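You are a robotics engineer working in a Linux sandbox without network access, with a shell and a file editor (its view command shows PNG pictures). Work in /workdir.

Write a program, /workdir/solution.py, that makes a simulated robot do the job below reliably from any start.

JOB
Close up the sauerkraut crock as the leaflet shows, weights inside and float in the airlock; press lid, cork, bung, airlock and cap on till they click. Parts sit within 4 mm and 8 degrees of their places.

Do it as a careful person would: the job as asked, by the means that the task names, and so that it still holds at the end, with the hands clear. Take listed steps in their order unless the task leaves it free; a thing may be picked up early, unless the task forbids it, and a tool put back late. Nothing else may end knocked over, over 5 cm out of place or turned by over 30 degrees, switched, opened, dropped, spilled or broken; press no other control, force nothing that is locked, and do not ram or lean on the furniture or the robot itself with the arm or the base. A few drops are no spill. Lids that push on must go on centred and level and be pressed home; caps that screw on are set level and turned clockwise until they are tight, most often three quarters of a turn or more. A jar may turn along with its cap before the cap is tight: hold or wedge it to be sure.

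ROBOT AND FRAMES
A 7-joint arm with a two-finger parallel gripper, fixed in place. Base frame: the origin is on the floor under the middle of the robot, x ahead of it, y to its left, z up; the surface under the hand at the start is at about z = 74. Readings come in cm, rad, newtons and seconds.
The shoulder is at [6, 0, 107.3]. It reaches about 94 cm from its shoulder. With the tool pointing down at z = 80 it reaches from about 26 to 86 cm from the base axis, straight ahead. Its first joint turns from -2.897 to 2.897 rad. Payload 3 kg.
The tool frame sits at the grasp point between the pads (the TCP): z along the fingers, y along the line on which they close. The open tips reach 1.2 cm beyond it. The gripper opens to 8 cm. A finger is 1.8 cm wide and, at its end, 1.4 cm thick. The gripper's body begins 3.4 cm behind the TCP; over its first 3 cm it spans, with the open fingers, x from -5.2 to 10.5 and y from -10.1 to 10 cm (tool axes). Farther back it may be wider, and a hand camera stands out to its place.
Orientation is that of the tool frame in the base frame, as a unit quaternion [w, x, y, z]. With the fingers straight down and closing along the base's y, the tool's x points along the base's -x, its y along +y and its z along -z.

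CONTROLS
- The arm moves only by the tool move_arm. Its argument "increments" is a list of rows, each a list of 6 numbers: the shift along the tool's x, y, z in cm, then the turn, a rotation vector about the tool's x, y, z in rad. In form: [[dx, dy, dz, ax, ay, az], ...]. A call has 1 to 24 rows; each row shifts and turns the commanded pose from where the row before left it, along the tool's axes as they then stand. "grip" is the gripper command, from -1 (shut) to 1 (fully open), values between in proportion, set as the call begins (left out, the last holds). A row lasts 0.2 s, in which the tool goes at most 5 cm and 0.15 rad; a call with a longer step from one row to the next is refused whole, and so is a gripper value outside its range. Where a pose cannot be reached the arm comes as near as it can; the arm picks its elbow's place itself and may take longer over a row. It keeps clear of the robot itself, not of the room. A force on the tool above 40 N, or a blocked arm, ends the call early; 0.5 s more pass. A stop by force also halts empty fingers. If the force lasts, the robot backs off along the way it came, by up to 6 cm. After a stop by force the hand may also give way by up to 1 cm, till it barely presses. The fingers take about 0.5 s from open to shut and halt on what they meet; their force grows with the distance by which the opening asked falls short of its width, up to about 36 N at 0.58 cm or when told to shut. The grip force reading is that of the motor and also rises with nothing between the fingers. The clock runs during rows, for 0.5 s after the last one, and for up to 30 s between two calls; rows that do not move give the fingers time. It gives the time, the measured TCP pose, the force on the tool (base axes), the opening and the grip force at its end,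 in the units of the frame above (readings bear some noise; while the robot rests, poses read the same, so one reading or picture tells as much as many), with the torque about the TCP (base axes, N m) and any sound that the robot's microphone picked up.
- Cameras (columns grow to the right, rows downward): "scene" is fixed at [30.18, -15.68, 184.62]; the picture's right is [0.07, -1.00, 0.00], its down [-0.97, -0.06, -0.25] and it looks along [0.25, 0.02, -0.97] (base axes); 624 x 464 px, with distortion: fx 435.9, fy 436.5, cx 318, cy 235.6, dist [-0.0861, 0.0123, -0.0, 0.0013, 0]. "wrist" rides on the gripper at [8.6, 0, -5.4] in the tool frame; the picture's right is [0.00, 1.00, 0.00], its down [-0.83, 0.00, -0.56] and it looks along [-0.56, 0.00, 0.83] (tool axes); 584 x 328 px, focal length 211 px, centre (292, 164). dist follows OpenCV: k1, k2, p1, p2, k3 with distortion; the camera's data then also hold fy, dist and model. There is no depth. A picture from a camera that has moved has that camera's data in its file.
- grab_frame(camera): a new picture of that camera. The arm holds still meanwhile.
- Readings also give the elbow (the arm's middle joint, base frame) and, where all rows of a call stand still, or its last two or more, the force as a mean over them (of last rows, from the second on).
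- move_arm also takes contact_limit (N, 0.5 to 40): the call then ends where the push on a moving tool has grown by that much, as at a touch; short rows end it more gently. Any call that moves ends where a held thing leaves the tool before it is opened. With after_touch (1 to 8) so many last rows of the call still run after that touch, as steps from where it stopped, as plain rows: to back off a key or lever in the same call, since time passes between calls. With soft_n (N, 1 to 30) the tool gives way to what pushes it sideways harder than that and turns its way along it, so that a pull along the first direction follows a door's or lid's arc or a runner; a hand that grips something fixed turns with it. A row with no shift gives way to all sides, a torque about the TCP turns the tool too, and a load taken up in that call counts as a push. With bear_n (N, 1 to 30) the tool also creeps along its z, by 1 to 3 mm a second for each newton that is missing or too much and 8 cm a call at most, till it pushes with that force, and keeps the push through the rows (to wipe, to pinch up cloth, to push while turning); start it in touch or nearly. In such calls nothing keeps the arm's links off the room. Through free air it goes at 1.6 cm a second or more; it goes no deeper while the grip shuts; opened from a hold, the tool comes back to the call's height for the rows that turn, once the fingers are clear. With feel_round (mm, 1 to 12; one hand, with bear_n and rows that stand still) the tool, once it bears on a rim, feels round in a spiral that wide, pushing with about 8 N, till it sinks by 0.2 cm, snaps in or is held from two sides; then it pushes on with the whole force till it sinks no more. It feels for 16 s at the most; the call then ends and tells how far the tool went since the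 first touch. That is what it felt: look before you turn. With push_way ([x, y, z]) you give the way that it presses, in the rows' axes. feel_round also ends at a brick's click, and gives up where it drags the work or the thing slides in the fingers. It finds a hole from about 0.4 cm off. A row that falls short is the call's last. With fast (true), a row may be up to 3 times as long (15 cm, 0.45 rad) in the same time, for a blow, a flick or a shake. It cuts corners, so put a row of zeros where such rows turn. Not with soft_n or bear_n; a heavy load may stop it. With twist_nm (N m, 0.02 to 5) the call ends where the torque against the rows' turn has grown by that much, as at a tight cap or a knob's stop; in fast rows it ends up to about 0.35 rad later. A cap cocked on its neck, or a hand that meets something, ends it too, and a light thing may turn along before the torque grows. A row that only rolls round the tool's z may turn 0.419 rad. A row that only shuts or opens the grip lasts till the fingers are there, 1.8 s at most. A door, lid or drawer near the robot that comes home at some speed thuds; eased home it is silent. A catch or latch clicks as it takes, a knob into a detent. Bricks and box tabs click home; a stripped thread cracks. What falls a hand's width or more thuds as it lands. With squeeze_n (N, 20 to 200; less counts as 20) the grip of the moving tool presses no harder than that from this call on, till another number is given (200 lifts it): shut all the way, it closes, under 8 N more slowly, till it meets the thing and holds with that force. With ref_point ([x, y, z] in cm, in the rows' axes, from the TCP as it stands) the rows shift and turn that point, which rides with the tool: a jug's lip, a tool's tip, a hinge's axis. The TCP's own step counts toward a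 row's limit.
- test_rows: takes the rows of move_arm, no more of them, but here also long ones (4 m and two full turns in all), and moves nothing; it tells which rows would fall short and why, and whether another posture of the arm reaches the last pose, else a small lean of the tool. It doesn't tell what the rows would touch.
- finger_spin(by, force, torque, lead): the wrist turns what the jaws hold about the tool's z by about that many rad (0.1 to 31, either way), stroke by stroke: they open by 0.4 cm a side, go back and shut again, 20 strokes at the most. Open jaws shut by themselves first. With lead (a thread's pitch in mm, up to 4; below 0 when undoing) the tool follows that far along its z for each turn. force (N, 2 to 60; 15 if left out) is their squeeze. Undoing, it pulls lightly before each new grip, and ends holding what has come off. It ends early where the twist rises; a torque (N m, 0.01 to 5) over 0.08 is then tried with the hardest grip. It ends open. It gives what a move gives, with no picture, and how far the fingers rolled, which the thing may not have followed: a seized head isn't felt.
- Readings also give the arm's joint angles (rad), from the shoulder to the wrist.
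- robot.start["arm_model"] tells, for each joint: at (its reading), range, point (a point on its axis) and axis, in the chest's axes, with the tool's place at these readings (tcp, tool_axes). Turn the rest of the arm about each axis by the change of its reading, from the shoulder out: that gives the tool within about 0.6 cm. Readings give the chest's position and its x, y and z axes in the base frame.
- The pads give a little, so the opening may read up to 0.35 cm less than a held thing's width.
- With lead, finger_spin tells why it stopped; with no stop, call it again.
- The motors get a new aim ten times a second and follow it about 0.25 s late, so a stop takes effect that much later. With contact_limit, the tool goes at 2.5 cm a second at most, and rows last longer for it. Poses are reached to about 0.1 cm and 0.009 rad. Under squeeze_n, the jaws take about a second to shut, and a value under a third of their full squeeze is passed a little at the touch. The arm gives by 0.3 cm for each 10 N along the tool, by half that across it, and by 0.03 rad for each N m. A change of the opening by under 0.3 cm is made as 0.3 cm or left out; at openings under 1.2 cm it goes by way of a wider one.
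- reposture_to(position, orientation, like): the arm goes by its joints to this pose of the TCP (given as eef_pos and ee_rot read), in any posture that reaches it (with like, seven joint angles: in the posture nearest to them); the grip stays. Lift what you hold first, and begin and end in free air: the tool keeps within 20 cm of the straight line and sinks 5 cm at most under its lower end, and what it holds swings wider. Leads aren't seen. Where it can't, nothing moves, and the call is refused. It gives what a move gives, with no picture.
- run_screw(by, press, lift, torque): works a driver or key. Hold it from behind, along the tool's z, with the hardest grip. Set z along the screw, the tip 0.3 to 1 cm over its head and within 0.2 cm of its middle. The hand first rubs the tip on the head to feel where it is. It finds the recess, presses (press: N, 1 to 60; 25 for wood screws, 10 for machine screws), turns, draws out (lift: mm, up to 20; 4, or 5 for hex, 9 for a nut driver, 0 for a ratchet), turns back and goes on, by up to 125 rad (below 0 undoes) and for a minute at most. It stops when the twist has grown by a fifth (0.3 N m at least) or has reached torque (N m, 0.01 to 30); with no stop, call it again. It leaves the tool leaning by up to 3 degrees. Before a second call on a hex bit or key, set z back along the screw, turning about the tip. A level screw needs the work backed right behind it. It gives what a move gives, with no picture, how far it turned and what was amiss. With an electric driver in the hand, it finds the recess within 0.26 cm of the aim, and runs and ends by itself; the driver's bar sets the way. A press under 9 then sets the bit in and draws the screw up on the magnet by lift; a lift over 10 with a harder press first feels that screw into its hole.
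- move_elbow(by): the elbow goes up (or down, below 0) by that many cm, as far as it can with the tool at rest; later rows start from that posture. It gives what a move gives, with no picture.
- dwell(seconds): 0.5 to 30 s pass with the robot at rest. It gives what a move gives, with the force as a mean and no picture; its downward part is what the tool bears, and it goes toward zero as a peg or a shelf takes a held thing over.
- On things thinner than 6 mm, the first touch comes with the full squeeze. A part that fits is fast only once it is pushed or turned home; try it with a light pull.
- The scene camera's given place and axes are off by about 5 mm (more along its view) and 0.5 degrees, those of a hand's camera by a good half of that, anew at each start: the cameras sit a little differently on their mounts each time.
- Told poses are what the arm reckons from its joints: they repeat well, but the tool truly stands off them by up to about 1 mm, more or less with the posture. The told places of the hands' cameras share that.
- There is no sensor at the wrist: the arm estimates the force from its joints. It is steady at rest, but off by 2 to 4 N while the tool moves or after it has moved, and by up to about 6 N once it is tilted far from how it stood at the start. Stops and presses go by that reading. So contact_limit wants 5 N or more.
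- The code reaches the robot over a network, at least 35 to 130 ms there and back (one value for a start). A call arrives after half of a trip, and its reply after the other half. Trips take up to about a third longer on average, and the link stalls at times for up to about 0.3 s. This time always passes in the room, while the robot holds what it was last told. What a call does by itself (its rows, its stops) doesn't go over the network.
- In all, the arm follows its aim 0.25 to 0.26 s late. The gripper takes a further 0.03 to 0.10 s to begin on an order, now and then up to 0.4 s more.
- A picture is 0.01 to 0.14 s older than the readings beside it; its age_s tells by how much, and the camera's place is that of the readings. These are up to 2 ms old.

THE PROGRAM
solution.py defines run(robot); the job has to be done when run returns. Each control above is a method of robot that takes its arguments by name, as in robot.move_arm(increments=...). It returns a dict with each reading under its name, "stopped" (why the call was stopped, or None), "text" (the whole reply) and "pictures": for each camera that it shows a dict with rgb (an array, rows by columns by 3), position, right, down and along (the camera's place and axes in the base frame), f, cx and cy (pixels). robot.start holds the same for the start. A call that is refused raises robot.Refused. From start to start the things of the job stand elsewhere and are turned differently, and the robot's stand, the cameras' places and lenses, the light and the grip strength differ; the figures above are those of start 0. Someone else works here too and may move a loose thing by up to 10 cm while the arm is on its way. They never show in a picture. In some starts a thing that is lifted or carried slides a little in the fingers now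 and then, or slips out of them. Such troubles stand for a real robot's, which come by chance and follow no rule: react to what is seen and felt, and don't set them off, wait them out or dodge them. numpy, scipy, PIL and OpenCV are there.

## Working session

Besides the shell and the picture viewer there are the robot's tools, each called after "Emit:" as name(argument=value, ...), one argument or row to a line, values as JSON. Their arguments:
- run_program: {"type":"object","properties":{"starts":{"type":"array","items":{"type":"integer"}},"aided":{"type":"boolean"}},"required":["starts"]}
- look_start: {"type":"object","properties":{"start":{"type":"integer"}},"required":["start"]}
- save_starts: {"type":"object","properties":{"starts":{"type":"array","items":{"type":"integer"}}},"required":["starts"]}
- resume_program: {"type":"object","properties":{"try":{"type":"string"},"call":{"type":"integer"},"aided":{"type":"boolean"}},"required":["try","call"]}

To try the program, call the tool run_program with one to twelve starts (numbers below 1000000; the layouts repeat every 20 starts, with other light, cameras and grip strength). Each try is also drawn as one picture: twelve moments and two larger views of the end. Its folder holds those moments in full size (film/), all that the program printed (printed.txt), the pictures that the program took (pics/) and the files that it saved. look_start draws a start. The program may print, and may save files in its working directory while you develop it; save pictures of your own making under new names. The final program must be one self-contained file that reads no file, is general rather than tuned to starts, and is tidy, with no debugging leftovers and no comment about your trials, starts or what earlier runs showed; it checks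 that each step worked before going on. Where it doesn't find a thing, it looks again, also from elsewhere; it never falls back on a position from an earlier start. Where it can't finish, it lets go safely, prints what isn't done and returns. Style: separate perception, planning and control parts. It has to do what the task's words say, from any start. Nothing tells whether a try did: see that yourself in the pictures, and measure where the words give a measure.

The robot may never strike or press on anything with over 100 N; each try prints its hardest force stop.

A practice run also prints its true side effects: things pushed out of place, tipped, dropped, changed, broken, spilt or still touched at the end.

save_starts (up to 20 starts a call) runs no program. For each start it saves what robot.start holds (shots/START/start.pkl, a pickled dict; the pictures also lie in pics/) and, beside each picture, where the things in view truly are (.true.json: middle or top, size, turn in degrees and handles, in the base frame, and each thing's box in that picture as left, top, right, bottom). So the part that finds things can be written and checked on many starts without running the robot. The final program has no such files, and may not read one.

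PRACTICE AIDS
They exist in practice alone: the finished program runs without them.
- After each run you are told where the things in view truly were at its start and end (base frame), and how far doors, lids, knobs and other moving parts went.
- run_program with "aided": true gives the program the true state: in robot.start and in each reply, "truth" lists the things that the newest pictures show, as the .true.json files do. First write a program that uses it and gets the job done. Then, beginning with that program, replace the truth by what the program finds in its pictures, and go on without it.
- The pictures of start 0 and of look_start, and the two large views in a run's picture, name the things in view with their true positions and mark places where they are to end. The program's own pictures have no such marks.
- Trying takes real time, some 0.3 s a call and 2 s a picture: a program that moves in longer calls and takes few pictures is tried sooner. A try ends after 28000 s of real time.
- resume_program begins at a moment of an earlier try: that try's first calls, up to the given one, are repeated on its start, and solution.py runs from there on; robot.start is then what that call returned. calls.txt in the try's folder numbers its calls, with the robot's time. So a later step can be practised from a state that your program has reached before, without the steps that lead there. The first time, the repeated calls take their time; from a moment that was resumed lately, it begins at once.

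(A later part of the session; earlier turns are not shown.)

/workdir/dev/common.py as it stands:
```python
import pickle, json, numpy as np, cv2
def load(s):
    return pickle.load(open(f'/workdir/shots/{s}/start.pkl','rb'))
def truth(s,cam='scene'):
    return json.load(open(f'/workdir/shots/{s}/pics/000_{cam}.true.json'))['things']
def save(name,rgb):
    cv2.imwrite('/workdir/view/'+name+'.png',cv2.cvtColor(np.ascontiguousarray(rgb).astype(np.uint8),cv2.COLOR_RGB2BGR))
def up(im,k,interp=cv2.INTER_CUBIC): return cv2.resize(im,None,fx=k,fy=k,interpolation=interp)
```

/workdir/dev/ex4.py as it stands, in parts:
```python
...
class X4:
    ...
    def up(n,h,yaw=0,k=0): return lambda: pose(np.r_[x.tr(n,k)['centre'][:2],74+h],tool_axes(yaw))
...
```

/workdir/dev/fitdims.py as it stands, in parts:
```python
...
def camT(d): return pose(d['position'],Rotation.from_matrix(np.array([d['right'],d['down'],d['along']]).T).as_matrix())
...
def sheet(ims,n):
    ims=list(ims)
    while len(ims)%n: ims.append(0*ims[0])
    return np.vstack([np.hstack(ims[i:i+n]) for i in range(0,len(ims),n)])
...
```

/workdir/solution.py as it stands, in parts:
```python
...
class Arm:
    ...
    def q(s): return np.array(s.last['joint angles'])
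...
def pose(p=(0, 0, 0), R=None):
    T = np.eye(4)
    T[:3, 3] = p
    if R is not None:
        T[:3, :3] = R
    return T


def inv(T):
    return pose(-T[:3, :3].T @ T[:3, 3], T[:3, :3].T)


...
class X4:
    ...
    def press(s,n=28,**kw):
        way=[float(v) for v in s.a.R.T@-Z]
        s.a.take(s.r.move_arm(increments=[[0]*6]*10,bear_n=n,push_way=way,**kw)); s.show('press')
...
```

```bash
cd /workdir/dev; sed -n 1,52p ../runs/008_start24/printed.txt | cut -c1-200 | sed -e 's/stop stopped in row/S/' -e 's/the force on the tool changed by as much as was.*\[\]/touch/'; python3 -c "
from common import *
L=pickle.load(open('../runs/008_start24/log.pkl','rb'))
print([(i,d['tag']) for i,d in enumerate(L)])
ims=[d['rgb'] for d in L if d['tag'] in('over','in','pressed','s','left')]
while len(ims)%3: ims.append(0*ims[0])
save('t',np.vstack([np.hstack(ims[i:i+3]) for i in range(0,len(ims),3)]))
"
```

```text
      TRUE cork [55.1, -24.2, 78.9] 89.0 85 [77.7, 80.2]
[[-0.64 -0.    0.77 -0.7 ]
 [-0.    1.    0.    0.01]
 [-0.77 -0.   -0.64  1.73]
 [ 0.    0.    0.    1.  ]]
      TRUE cork [48.5, 1.2, 90.3] -61.0 1 [88.9, 91.7]
down t 226.7 p [47.9, 0.77, 89.49] F [-2.4, -0.6, -0.7] w 1.89 28.9 S 14: touch
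      TRUE cork [48.5, 1.2, 89.1] -61.0 1 [87.7, 90.5]
open t 227.6 p [47.9, 0.77, 89.48] F [-2.4, -0.1, -1.7] w 4.0 0.1 stop  ['mean force: [-2.39, -0.13, -1.63]']
      TRUE cork [48.5, 1.2, 88.5] -59.0 0 [87.2, 89.9]
down t 239.6 p [48.53, 1.2, 91.06] F [-0.1, 1.4, 1.4] w 0.0 22.7 S 9: touch
press t 242.2 p [48.53, 1.21, 90.91] F [-9.7, 1.2, 28.3] w 0.0 22.2 stop  ['mean force: [-8.64, 0.93, 25.27]', 'heard: snap']
      TRUE cork [48.5, 1.2, 88.4] -59.0 0 [87.0, 89.7]
at t 254.1 p [43.97, 40.81, 76.86] F [-1.4, 1.7, 1.2] w 4.59 0.0 stop  ['mean force: [-1.34, 1.48, 1.04]']
shut t 255.7 p [43.96, 40.81, 76.89] F [-0.5, 1.3, 2.0] w 2.15 29.5 stop  ['mean force: [-0.85, 1.35, 1.81]']
lifted t 257.5 p [43.97, 40.79, 80.88] F [0.0, 0.2, -1.1] w 2.15 28.9 stop  ['mean force: [-0.08, 0.22, -0.96]']
      TRUE bung [44.0, 40.8, 79.4] -19.0 0 [78.0, 80.9]
down t 269.5 p [53.45, 1.21, 90.32] F [0.1, 0.3, 0.6] w 2.52 29.4 S 22: touch
      TRUE bung [53.4, 1.2, 88.9] -59.0 0 [87.4, 90.3]
press t 272.1 p [53.43, 1.19, 90.2] F [-9.4, -1.5, 28.3] w 2.52 28.9 stop  ['mean force: [-8.31, -1.24, 24.89]', 'heard: snap']
      TRUE bung [53.4, 1.2, 88.8] -59.0 0 [87.3, 90.2]
open t 274.0 p [53.4, 1.19, 90.19] F [-0.2, 1.2, 0.1] w 4.51 0.1 stop  ['mean force: [-0.19, 1.08, 0.39]']
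      TRUE bung [53.4, 1.2, 88.8] -59.0 0 [87.3, 90.2]
down t 283.4 p [53.4, 1.24, 91.4] F [-0.8, -0.2, 1.2] w 0.0 22.8 S 9: touch
press t 286.1 p [53.42, 1.25, 91.4] F [-9.8, -0.5, 27.9] w 0.0 23.0 stop  ['mean force: [-8.96, -0.36, 25.6]']
      TRUE bung [53.4, 1.2, 88.8] -59.0 0 [87.3, 90.2]
at t 298.7 p [42.92, 13.21, 75.77] F [0.2, 0.3, -0.3] w 5.59 0.2 stop  ['mean force: [0.11, 0.49, -0.06]']
shut t 300.6 p [42.92, 13.21, 75.7] F [-0.2, 1.2, 0.9] w 3.44 28.5 stop  ['mean force: [-0.06, 0.69, 0.47]']
lifted t 302.5 p [42.93, 13.21, 79.73] F [-0.4, 1.3, -0.6] w 3.44 29.2 stop  ['mean force: [-0.58, 1.16, -0.43]']
      TRUE airlock [42.9, 15.2, 79.8] -178.0 90 [77.8, 81.8]
open t 317.5 p [58.0, -21.94, 75.76] F [0.4, -0.2, 0.6] w 5.55 0.0 stop  ['mean force: [0.41, -0.2, 0.59]']
      TRUE airlock [59.9, -21.7, 75.8] 90.0 90 [73.6, 78.0]
at t 331.9 p [57.84, -21.69, 75.82] F [-2.8, -0.5, -1.4] w 5.55 0.1 stop  ['mean force: [-2.87, -0.61, -1.44]']
shut t 333.4 p [57.83, -21.73, 75.78] F [-2.2, 0.5, -2.4] w 3.51 28.9 stop  ['mean force: [-2.48, 0.13, -2.07]']
lifted t 335.3 p [57.86, -21.7, 79.8] F [-2.3, 0.4, -2.9] w 3.51 28.8 stop  ['mean force: [-2.27, 0.51, -2.91]']
      TRUE airlock [60.0, -21.7, 79.8] 91.0 90 [77.6, 82.0]
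      TRUE airlock [53.4, 1.2, 95.1] -112.0 0 [91.1, 99.2]
down t 348.1 p [53.42, 1.2, 95.94] F [0.0, 0.1, -2.3] w 3.51 29.1 S 13: touch
      TRUE airlock [53.5, 1.2, 93.9] -112.0 0 [89.9, 97.9]
press t 350.8 p [53.39, 1.15, 94.56] F [-5.4, 4.2, 27.6] w 3.51 29.1 stop  ['mean force: [-4.29, 2.96, 19.26]', 'heard: snap']
      TRUE airlock [53.4, 1.1, 92.5] -111.0 0 [88.5, 96.5]
open t 352.7 p [53.39, 1.17, 94.56] F [-1.2, 0.9, -2.5] w 6.03 0.1 stop  ['mean force: [-1.35, 1.12, -2.45]']
      TRUE airlock [53.4, 1.2, 92.5] -111.0 0 [88.5, 96.5]
at t 366.5 p [76.07, 9.59, 77.21] F [-0.8, -0.4, 1.4] w 4.22 0.1 stop  ['mean force: [-0.84, -0.21, 1.11]']
shut t 367.6 p [76.07, 9.59, 77.22] F [-0.9, -0.4, 1.3] w 2.11 29.0 stop  ['mean force: [-0.81, -0.4, 1.25]']
lifted t 369.4 p [76.13, 9.57, 81.19] F [-0.5, 0.2, -1.5] w 2.11 29.0 stop  ['mean force: [-0.52, 0.26, -1.16]']
      TRUE float [76.2, 9.6, 79.5] -94.0 0 [78.0, 81.0]
in t 379.0 p [53.4, 1.22, 97.91] F [-0.4, 0.8, -0.3] w 2.11 28.7 stop  ['mean force: [-0.38, 0.89, -0.32]']
      TRUE float [53.5, 1.2, 96.2] -94.0 0 [94.7, 97.8]
open t 380.0 p [53.4, 1.23, 97.91] F [-0.5, 0.9, -0.2] w 4.03 0.0 stop  ['mean force: [-0.45, 0.85, -0.18]']
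      TRUE float [53.5, 1.2, 94.1] -94.0 0 [92.6, 95.7]
at t 393.8 p [59.05, 48.46, 75.39] F [-0.9, 1.3, -0.7] w 6.33 0.1 stop  ['mean force: [-0.81, 1.04, -0.59]']
[(0, 's'), (1, 'over'), (2, 'in'), (3, 'left'), (4, 'pressed'), (5, 'pre'), (6, 'pre'), (7, 'held'), (8, 'over'), (9, 'left'), (10, 'pressed'), (11, 'pre'), (12, 'pre'), (13, 'held'), (14, 'left'), (15, 'pre'), (16, 'pre'), (17, 'held'), (18, 'over'), (19, 'in'), (20, 'left'), (21, 'pre'), (22, 'pre'), (23, 'held'), (24, 'over'), (25, 'left'), (26, 'pre'), (27, 'pre'), (28, 'held'), (29, 'over'), (30, 'left'), (31, 'pressed')]
```

View /workdir/view/t.png

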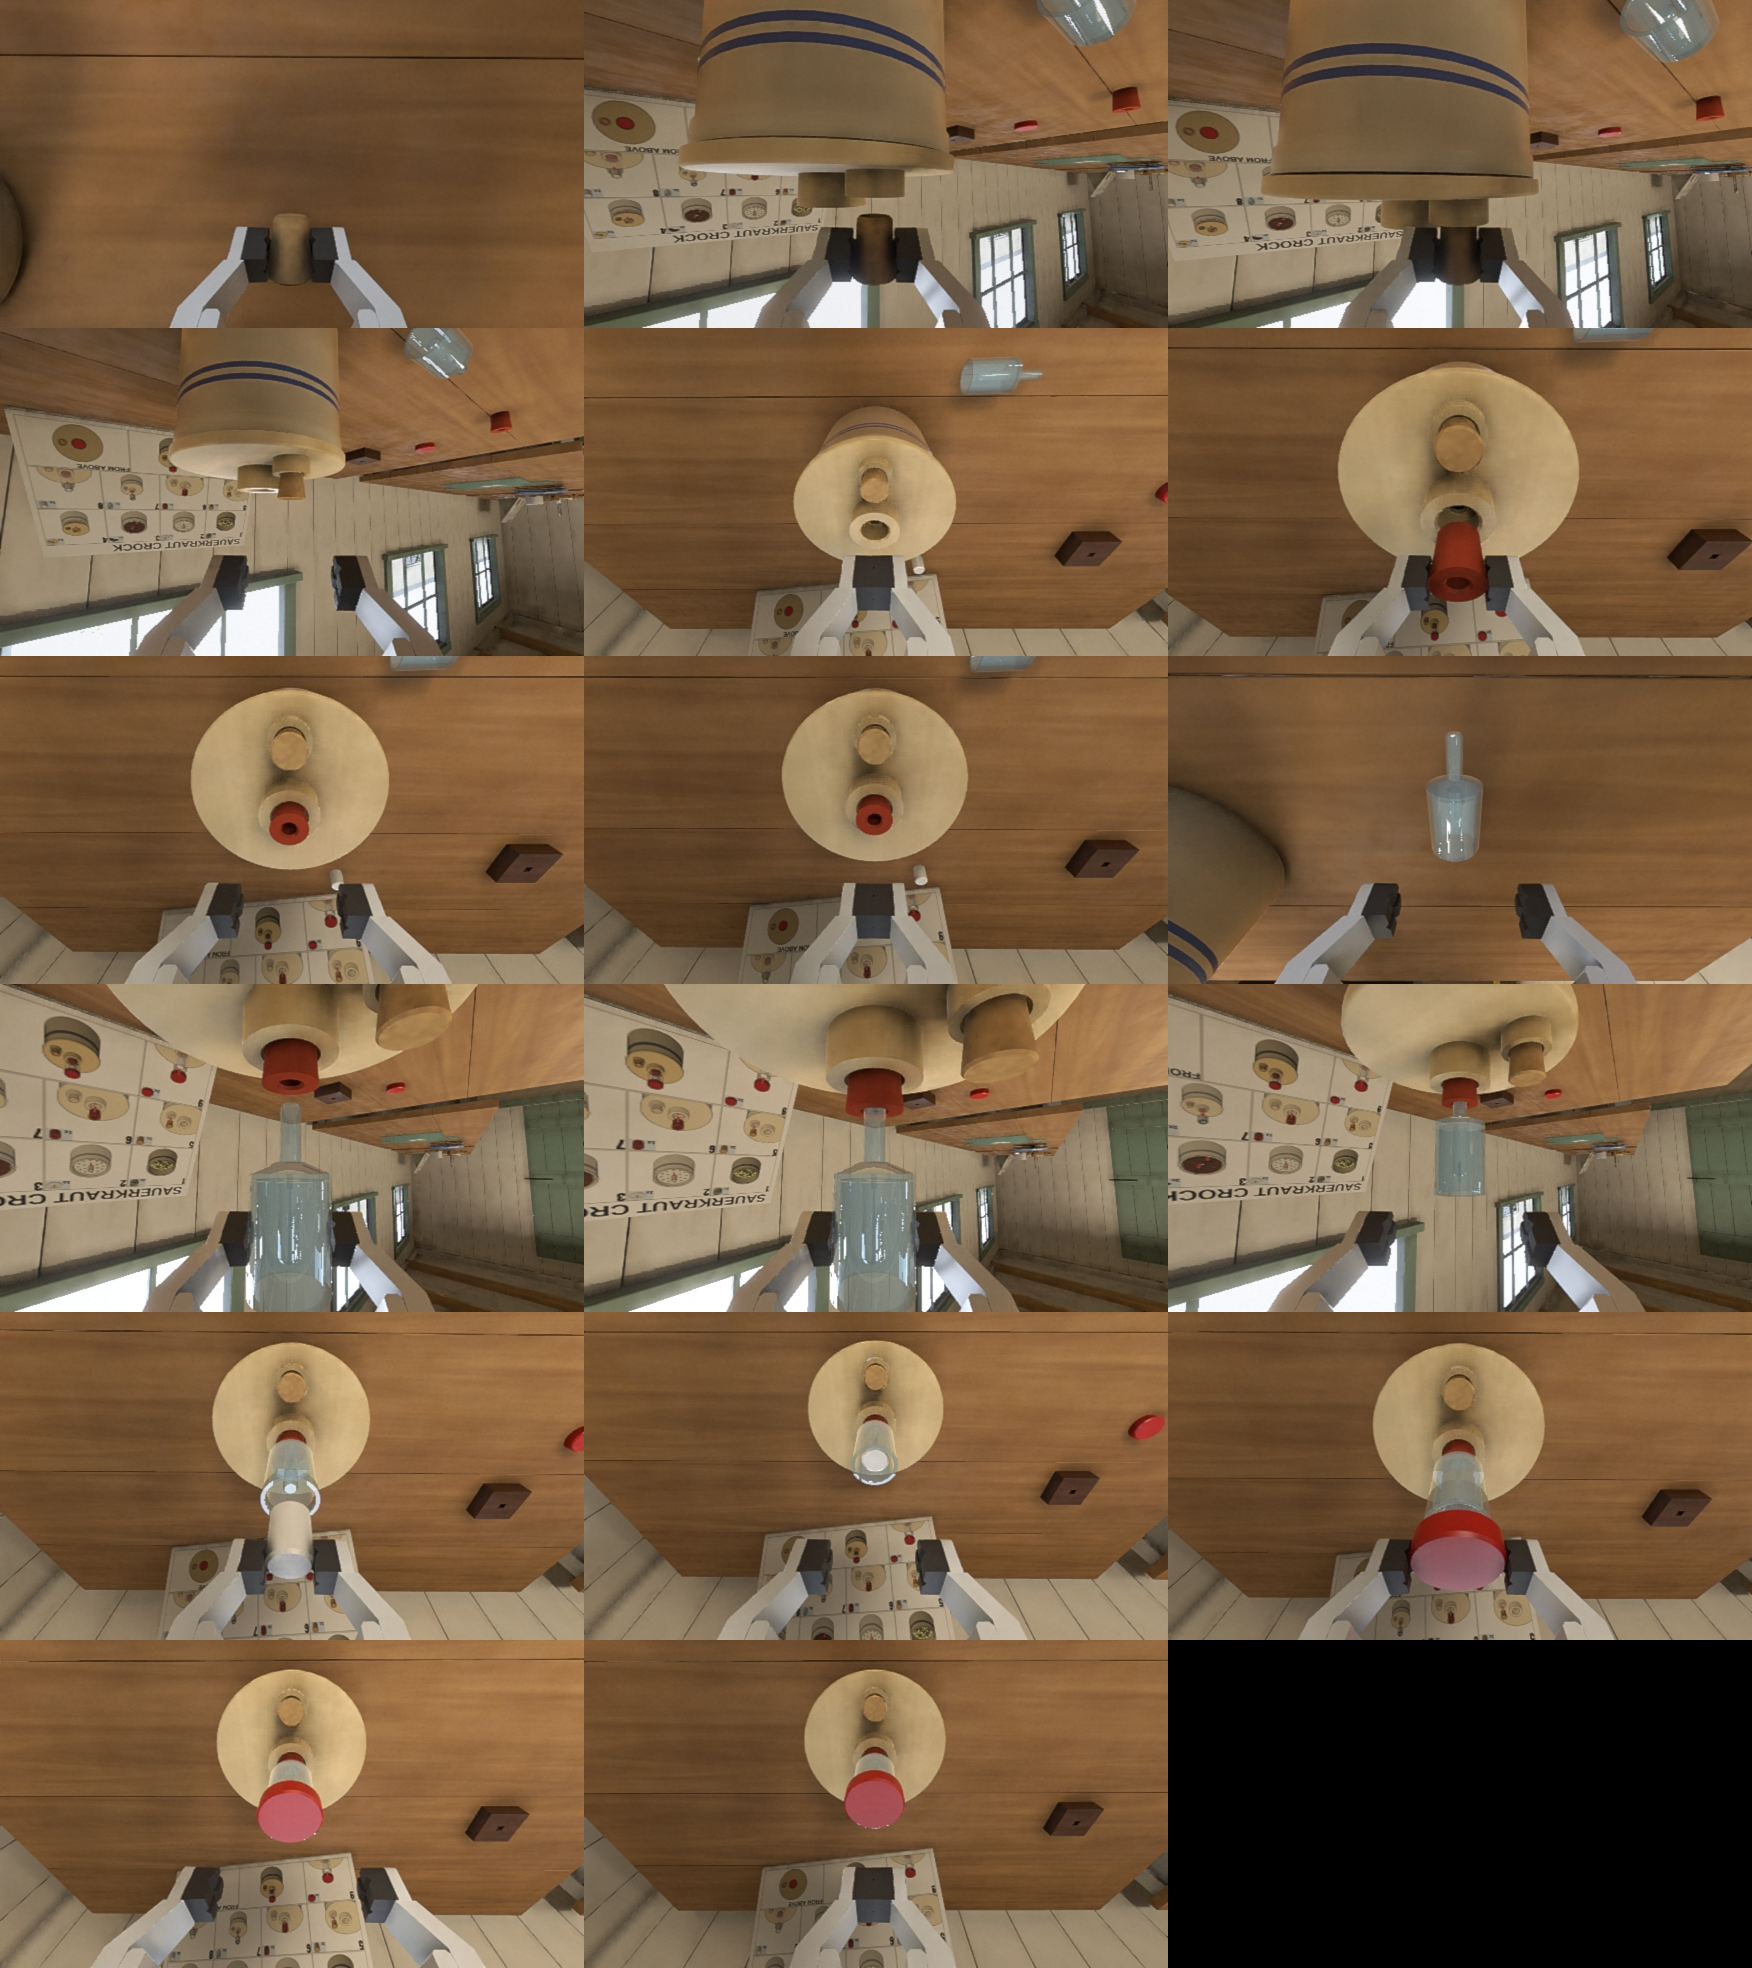

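```bash
cd /workdir/dev
python3 -c "
from fitdims import *
from scipy.spatial.transform import Rotation as Rot
ims=[]
for s in range(20):
    d=load(s); q=d['ee_rot']; T=pose(d['eef_pos'],Rot.from_quat([q[1],q[2],q[3],q[0]]).as_matrix()); M=inv(T)@camT(d['pictures']['wrist'])
    print(s,M[:3,3],M[:3,0],M[:3,2])
    if s<12: ims.append(up(d['pictures']['wrist']['rgb'][205:,50:230],2.5))
save('t',sheet(ims,4))
"
```

```text
0 [ 8.63 -0.16 -5.45] [-0.001  1.     0.002] [-0.562 -0.002  0.827]
1 [ 8.512  0.06  -5.446] [-0.     1.    -0.001] [-0.563  0.     0.826]
2 [ 8.759  0.102 -5.468] [-0.001  1.    -0.002] [-0.561  0.001  0.828]
3 [ 8.729 -0.033 -5.447] [-0.     1.    -0.002] [-0.562  0.002  0.827]
4 [ 8.72  0.04 -5.43] [-0.     1.     0.001] [-0.562 -0.001  0.827]
5 [ 8.47  0.09 -5.43] [-0.001  1.     0.001] [-0.562 -0.001  0.827]
6 [ 8.56  -0.123 -5.46 ] [0.001 1.    0.001] [-0.56  -0.     0.828]
7 [ 8.65  0.11 -5.41] [ 0.001  1.    -0.   ] [-0.564  0.001  0.826]
8 [ 8.691  0.103 -5.423] [0. 1. 0.] [-0.563 -0.     0.826]
9 [ 8.76 -0.06 -5.44] [-0.001  1.     0.   ] [-0.563 -0.001  0.826]
10 [ 8.729 -0.083 -5.427] [0.001 1.    0.002] [-0.563 -0.001  0.826]
11 [ 8.7    0.081 -5.44 ] [-0.001  1.     0.003] [-0.562 -0.003  0.827]
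12 [ 8.778 -0.078 -5.445] [0.002 1.    0.002] [-0.561 -0.     0.828]
13 [ 8.651 -0.147 -5.433] [-0.  1. -0.] [-0.563 -0.     0.827]
14 [ 8.51 -0.12 -5.45] [ 0.     1.    -0.001] [-0.563  0.001  0.826]
15 [ 8.46  0.06 -5.43] [ 0.  1. -0.] [-0.563  0.001  0.826]
16 [ 8.472  0.069 -5.426] [-0.002  1.    -0.001] [-0.562 -0.     0.827]
17 [ 8.489  0.093 -5.457] [ 0.001  1.    -0.001] [-0.561  0.002  0.828]
18 [ 8.53  0.1  -5.42] [0.002 1.    0.   ] [-0.562  0.001  0.827]
19 [ 8.78 -0.09 -5.44] [0.001 1.    0.001] [-0.562 -0.     0.827]
```

View /workdir/view/t.png

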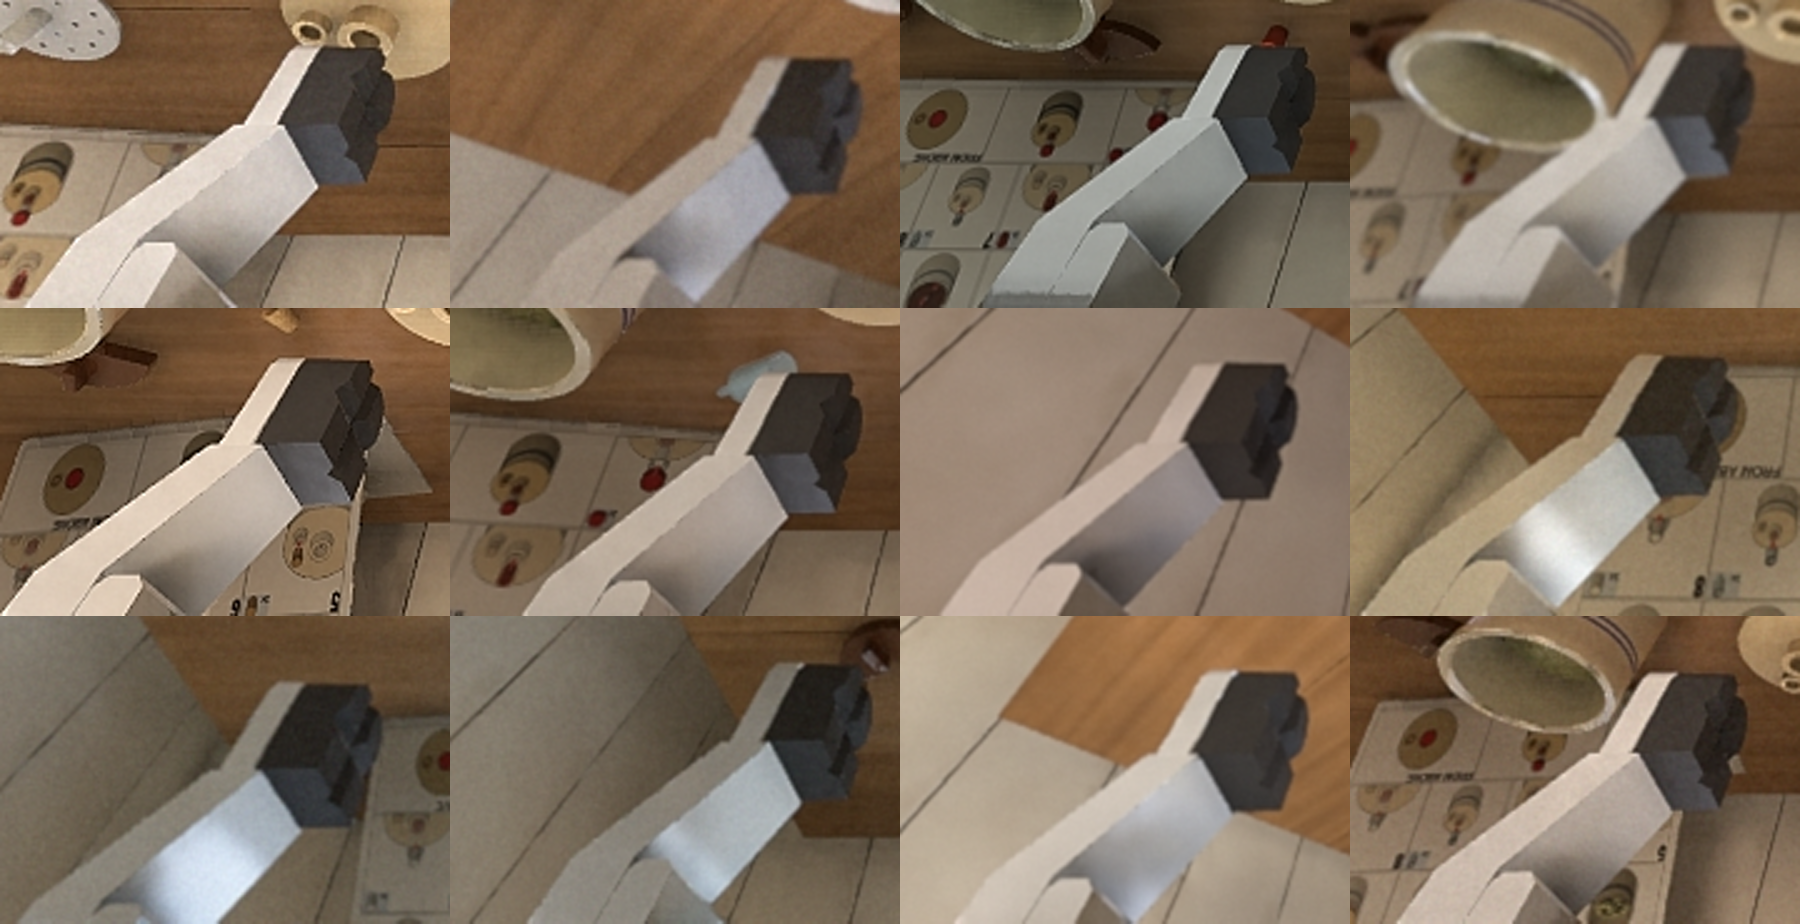

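```bash
cd /workdir && ls -la . src dev runs view | head -150 && wc -l src/*.py dev/*.py
```

```text
.:
total 68
drwxr-xr-x  9 agent agent  4096 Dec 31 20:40 .
drwxr-xr-x 22 root  root   4096 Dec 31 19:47 ..
drwxr-xr-x  2 agent agent  4096 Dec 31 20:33 dev
drwxr-xr-x  2 agent agent  4096 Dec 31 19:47 pics
drwxr-xr-x  9 agent agent  4096 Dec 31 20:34 runs
drwxr-xr-x 22 agent agent  4096 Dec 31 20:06 shots
-rw-r--r--  1 agent agent 24621 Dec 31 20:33 solution.py
drwxr-xr-x  2 agent agent  4096 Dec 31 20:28 src
drwxr-xr-x  3 agent agent  4096 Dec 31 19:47 start0
drwxr-xr-x  2 agent agent  4096 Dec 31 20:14 view

dev:
total 68
drwxr-xr-x 2 agent agent 4096 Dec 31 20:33 .
drwxr-xr-x 9 agent agent 4096 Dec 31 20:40 ..
-rw-r--r-- 1 agent agent  465 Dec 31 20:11 common.py
-rw-r--r-- 1 agent agent 1683 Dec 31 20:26 dimfit.pkl
-rw-r--r-- 1 agent agent 1754 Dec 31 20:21 dims.py
-rw-r--r-- 1 agent agent 1053 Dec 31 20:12 ex1.py
-rw-r--r-- 1 agent agent 1162 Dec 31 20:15 ex2.py
-rw-r--r-- 1 agent agent 1977 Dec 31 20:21 ex3.py
-rw-r--r-- 1 agent agent 3843 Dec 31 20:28 ex4.py
-rw-r--r-- 1 agent agent 1508 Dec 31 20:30 ex5.py
-rw-r--r-- 1 agent agent 2761 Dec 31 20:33 ex6.py
-rw-r--r-- 1 agent agent  946 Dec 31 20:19 fit0.py
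-rw-r--r-- 1 agent agent 1842 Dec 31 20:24 fitdims.py
-rw-r--r-- 1 agent agent 4289 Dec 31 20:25 fitdims2.py
-rw-r--r-- 1 agent agent 3762 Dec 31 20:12 lib0.py
-rw-r--r-- 1 agent agent 2561 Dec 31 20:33 x4lib.py

runs:
total 36
drwxr-xr-x 9 agent agent 4096 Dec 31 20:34 .
drwxr-xr-x 9 agent agent 4096 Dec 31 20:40 ..
drwxr-xr-x 3 agent agent 4096 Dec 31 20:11 002_start7
drwxr-xr-x 4 agent agent 4096 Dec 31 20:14 003_start0
drwxr-xr-x 4 agent agent 4096 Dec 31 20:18 004_start17
drwxr-xr-x 4 agent agent 4096 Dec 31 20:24 005_start4
drwxr-xr-x 4 agent agent 4096 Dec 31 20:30 006_start24
drwxr-xr-x 4 agent agent 4096 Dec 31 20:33 007_start24
drwxr-xr-x 4 agent agent 4096 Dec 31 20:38 008_start24

src:
total 32
drwxr-xr-x 2 agent agent 4096 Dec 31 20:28 .
drwxr-xr-x 9 agent agent 4096 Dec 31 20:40 ..
-rw-r--r-- 1 agent agent 2381 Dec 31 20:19 00_head.py
-rw-r--r-- 1 agent agent 6955 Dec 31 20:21 10_shapes.py
-rw-r--r-- 1 agent agent 1463 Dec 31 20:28 15_parts.py
-rw-r--r-- 1 agent agent 4738 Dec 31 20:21 40_kin.py

view:
total 23460
drwxr-xr-x 2 agent agent    4096 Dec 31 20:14 .
drwxr-xr-x 9 agent agent    4096 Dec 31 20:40 ..
-rw-r--r-- 1 agent agent 3206383 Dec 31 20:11 grid0.png
-rw-r--r-- 1 agent agent 3271490 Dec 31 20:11 grid1.png
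-rw-r--r-- 1 agent agent 5154865 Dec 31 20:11 grid2.png
-rw-r--r-- 1 agent agent 3305721 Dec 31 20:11 grid3.png
-rw-r--r-- 1 agent agent 3126208 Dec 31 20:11 grid4.png
-rw-r--r-- 1 agent agent 1133450 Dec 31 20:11 leaf0.png
-rw-r--r-- 1 agent agent 1853399 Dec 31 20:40 t.png
-rw-r--r-- 1 agent agent 2945629 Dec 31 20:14 t2.png
   95 src/00_head.py
  153 src/10_shapes.py
   25 src/15_parts.py
   94 src/40_kin.py
    8 dev/common.py
   23 dev/dims.py
   22 dev/ex1.py
   21 dev/ex2.py
   37 dev/ex3.py
   56 dev/ex4.py
   22 dev/ex5.py
   32 dev/ex6.py
   16 dev/fit0.py
   36 dev/fitdims.py
   81 dev/fitdims2.py
   76 dev/lib0.py
   39 dev/x4lib.py
  836 total
```

```bash
cd /workdir && cat src/00_head.py src/10_shapes.py src/15_parts.py
```

```text
"""Close a sauerkraut crock: plate, two weights, lid, cork, bung, airlock, float, cap.

Sections: geometry, part models, perception, planning, control, job.
Lengths are in cm, angles in rad; a pose is a 4 x 4 matrix in the base frame.
"""
import itertools

import cv2
import numpy as np
from scipy import ndimage
from scipy.spatial.transform import Rotation

# ======================================================================================
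# Geometry
# ======================================================================================

X, Y, Z = np.eye(3)
DEG = np.pi / 180
norm = np.linalg.norm


def unit(v):
    v = np.asarray(v, float)
    return v / (norm(v, axis=-1, keepdims=True) + 1e-12)


def rot(v):
    return cv2.Rodrigues(np.array(v, float))[0]


def rotvec(R):
    return Rotation.from_matrix(R).as_rotvec()


def pose(p=(0, 0, 0), R=None):
    T = np.eye(4)
    T[:3, 3] = p
    if R is not None:
        T[:3, :3] = R
    return T


def inv(T):
    return pose(-T[:3, :3].T @ T[:3, 3], T[:3, :3].T)


def apply(T, points):
    return np.asarray(points, float) @ T[:3, :3].T + T[:3, 3]


def shifted(T, by):
    return pose(T[:3, 3] + by, T[:3, :3])


def between(A, B, share):
    """The pose that lies the given share of the way from A to B."""
    turn = rotvec(A[:3, :3].T @ B[:3, :3])
    return pose(A[:3, 3] + share * (B[:3, 3] - A[:3, 3]), A[:3, :3] @ rot(share * turn))


def apart(A, B):
    """Distance and angle between two poses."""
    return norm(A[:3, 3] - B[:3, 3]), norm(rotvec(A[:3, :3].T @ B[:3, :3]))


def heading(v):
    return float(np.arctan2(v[1], v[0]))


def level(angle):
    """The horizontal unit vector with that heading."""
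    return np.array([np.cos(angle), np.sin(angle), 0.0])


def wrap(angle):
    return (angle + np.pi) % (2 * np.pi) - np.pi


def angle_between(a, b):
    return float(np.arccos(np.clip(unit(a) @ unit(b), -1, 1)))


def turn_onto(a, b):
    """The smallest rotation that takes direction a to direction b."""
    return rot(unit(np.cross(a, b)) * angle_between(a, b))


def tool_axes(yaw, pitch=0.0, roll=0.0):
    """Fingers down with the camera behind them along the heading yaw; pitch swings them forward."""
    return rot(yaw * Z) @ rot(-pitch * Y) @ rot(roll * X) @ np.diag([-1.0, 1.0, -1.0])


def box_corners(xs, ys, zs):
    return np.array(list(itertools.product(xs, ys, zs)), float)

# ======================================================================================
# Part models
# ======================================================================================


class Section:
    """A polygon with a fast inside test; a thin skin counts as outside."""

    CELL = 0.02

    def __init__(self, polygon):
        polygon = np.asarray(polygon, float)
        self.low = polygon.min(0) - 5 * self.CELL
        cells = np.round((polygon - self.low) / self.CELL).astype(np.int32)
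        grid = np.zeros(cells.max(0)[::-1] + 6, np.uint8)
        self.grid = cv2.erode(cv2.fillPoly(grid, [cells], 1), np.ones((5, 5), np.uint8)) > 0

    def contains(self, a, b):
        i = np.clip((a - self.low[0]) / self.CELL + 0.5, 0, self.grid.shape[1] - 1).astype(int)
        j = np.clip((b - self.low[1]) / self.CELL + 0.5, 0, self.grid.shape[0] - 1).astype(int)
        return self.grid[j, i]


def line_points(a, b, step):
    """Evenly spread points between a and b, and the line's direction at each."""
    a, b = np.asarray(a, float), np.asarray(b, float)
    count = max(1, int(round(norm(b - a) / step)))
    points = a + (np.arange(count)[:, None] + 0.5) / count * (b - a)
    return points, np.tile(unit(b - a), (count, 1))


def ring_points(radius, height, step):
    angles = np.linspace(0, 2 * np.pi, max(12, int(2 * np.pi * radius / step)), endpoint=False)
    out = np.c_[np.cos(angles), np.sin(angles), 0 * angles]
    return radius * out + height * Z, np.cross(Z, out)


def joined(pairs):
    pairs = list(pairs) or [(np.zeros((0, 3)), np.zeros((0, 3)))]
    return np.vstack([p[0] for p in pairs]), np.vstack([p[1] for p in pairs])


class Lathe:
    """A solid of revolution. profile runs from the axis over the outside and back to the axis, as
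    (radius, height); rims are the circles and sides the stretches that show as edges."""

    def __init__(self, profile, rims, sides=(), at=(0.0, 0.0)):
        self.profile, self.rims, self.sides = np.array(profile, float), rims, sides
        self.at = np.array([at[0], at[1], 0.0])
        self.section = Section(np.vstack([self.profile, self.profile[::-1] * [-1, 1]]))

    def contains(self, p):
        return self.section.contains(np.hypot(p[..., 0] - self.at[0], p[..., 1] - self.at[1]), p[..., 2])

    def edges(self, eye, step):
        eye = eye - self.at
        found = [ring_points(r, z, step) for r, z in self.rims]
        for (r0, z0), (r1, z1) in self.sides:
            cosine = (r0 + (r1 - r0) * (eye[2] - z0) / (z1 - z0)) / (np.hypot(eye[0], eye[1]) + 1e-9)
            if abs(cosine) < 0.98:
                for sign in (-1, 1):
                    out = level(heading(eye) + sign * np.arccos(cosine))
                    found.append(line_points(r0 * out + z0 * Z, r1 * out + z1 * Z, step))
        points, tangents = joined(found)
        return points + self.at, tangents

    def surface(self, step):
        places = [p for a, b in zip(self.profile, self.profile[1:]) for p in line_points(a, b, step)[0]]
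        return np.vstack([ring_points(r, z, step)[0] for r, z in places + list(self.profile)]) + self.at


class Prism:
    """An upright prism. corners are the polygon's points whose upright edges are sharp."""

    def __init__(self, polygon, low, high, corners=(), foot=True):
        self.polygon, self.low, self.high = np.array(polygon, float), low, high
        self.corners, self.foot = corners, foot
        self.section = Section(self.polygon)

    def contains(self, p):
        inside = self.section.contains(p[..., 0], p[..., 1])
        return inside & (p[..., 2] > self.low - 0.01) & (p[..., 2] < self.high - 0.04)

    def border(self, height, step):
        loop = np.c_[self.polygon, np.full(len(self.polygon), height)]
        points, tangents = joined(line_points(a, b, 0.05) for a, b in zip(loop, np.roll(loop, -1, 0)))
        every = max(1, int(step / 0.05))
        return points[every // 2::every], tangents[every // 2::every]

    def edges(self, eye, step):
        found = [self.border(self.high, step)] + ([self.border(self.low, step)] if self.foot else [])
        found += [line_points((*self.polygon[i], self.low), (*self.polygon[i], self.high), step)
                  for i in self.corners]
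        return joined(found)

    def surface(self, step):
        heights = np.linspace(self.low, self.high, 2 + int((self.high - self.low) / step))
        low, high = self.polygon.min(0), self.polygon.max(0)
        top = box_corners(np.arange(low[0] + step / 2, high[0], step),
                          np.arange(low[1] + step / 2, high[1], step), [self.high])
        top = top[self.section.contains(top[:, 0], top[:, 1])]
        return np.vstack([self.border(z, step)[0] for z in heights] + [top])


class Shape:
    """A union of solids in a part's own frame: z is up when it is fitted, the origin at its foot."""

    def __init__(self, *solids):
        self.solids = solids
        self.points = np.vstack([s.surface(0.6) for s in solids])
        self.height = self.points[:, 2].max()
        self.middle = (self.points.min(0) + self.points.max(0)) / 2
        self.reach = norm(self.points - self.middle, axis=1).max()

    def contains(self, p):
        return np.any([s.contains(p) for s in self.solids], axis=0)

    def hides(self, points, eye):
        """Which of the points lie behind this shape as seen from eye (all in the shape's frame)."""
        way = unit(eye - points)
        nearest = np.sum((self.middle - points) * way, axis=1)
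        first = np.maximum(nearest - self.reach, 0)
        shares = np.linspace(0.08, 1, 48) ** 2
        steps = first[:, None] + (np.maximum(nearest + self.reach, 0.1) - first)[:, None] * shares
        return self.contains(points[:, None] + steps[..., None] * way[:, None]).any(axis=1)

    def edges(self, eye, step):
        points, tangents = joined(s.edges(eye, step) for s in self.solids)
        seen = ~self.hides(points, eye)
        return points[seen], tangents[seen]


def rectangle(x0, x1, y0, y1):
    return [(x0, y0), (x1, y0), (x1, y1), (x0, y1)]


def half_disc(radius, notch, gap):
    """The outline of a weight: the part of a ring with y above gap."""
    arcs = [np.linspace(np.arcsin(gap / r), np.pi - np.arcsin(gap / r), n) for r, n in ((radius, 40), (notch, 10))]
    return [radius * level(a)[:2] for a in arcs[0]] + [notch * level(a)[:2] for a in arcs[1][::-1]]


def plug(foot, top, height, bore=0.0):
    """A tapered plug, narrow end down."""
    profile = [(bore, 0), (foot, 0), (top, height), (bore, height)]
    rims = [(foot, 0), (top, height)] + ([(bore, height)] if bore else [])
    return Lathe(profile, rims, [((foot, 0), (top, height))])


def collar(radius, bore, low, high, floor, at=(0.0, 0.0)):
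    profile = [(0, floor - 0.2), (radius, floor - 0.2), (radius, high), (bore, high), (bore, floor), (0, floor)]
    return Lathe(profile, [(radius, high), (bore, high)], [((radius, low), (radius, high))], at)

CROCK_HEIGHT, CABBAGE_HEIGHT = 12.0, 6.5
PLATE_THICKNESS, LID_PLUG = 0.6, 0.8
CORK_HOLE = (4.9, 0.0)
RIB_MIDDLE = 3.3

SHAPES = {
    "crock": Shape(Lathe([(0, 0), (7.2, 0), (7.35, 12), (6.4, 12), (6.4, 6.5), (0, 6.5)],
                         rims=[(7.2, 0), (7.35, 12), (6.4, 12), (6.4, 6.5)], sides=[((7.2, 0), (7.35, 12))])),
    "plate": Shape(Lathe([(0, 0), (6.1, 0), (6.1, 0.6), (0.9, 0.6), (0.9, 4.2), (0, 4.2)],
                         rims=[(6.1, 0), (6.1, 0.6), (0.9, 4.2)], sides=[((0.9, 0.6), (0.9, 4.2))])),
    "weight": Shape(Prism(half_disc(6.0, 1.2, 0.25), 0, 1.6, corners=(0, 39, 40, 49)),
                    Prism(rectangle(-0.6, 0.6, 1.7, 4.9), 1.6, 3.2, corners=range(4), foot=False)),
    "lid": Shape(Lathe([(0, 0), (6.3, 0), (6.3, 0.8), (7.6, 0.8), (7.6, 1.6), (0, 1.6)],
                       rims=[(7.6, 0.8), (7.6, 1.6)]),
                 collar(2.2, 1.22, 1.6, 3.6, 1.6), collar(1.4, 0.89, 1.6, 2.8, 1.6, CORK_HOLE)),
    "cork": Shape(plug(0.81, 1.05, 2.7)),
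    "bung": Shape(plug(1.1, 1.3, 2.9, bore=0.5)),
    "airlock": Shape(Lathe([(0, 0), (0.45, 0), (0.45, 2.8), (1.8, 3.05), (1.8, 8), (0, 8)],
                           rims=[(0.45, 0), (1.8, 3.05), (1.8, 8)],
                           sides=[((0.45, 0), (0.45, 2.8)), ((1.8, 3.05), (1.8, 8))])),
    "float": Shape(plug(1.1, 1.1, 3.0)),
    "cap": Shape(plug(2.15, 2.15, 1.3)),
    "stand": Shape(Prism(rectangle(-3.5, 3.5, -3.5, 3.5), 0, 2.6, corners=range(4))),
}
```

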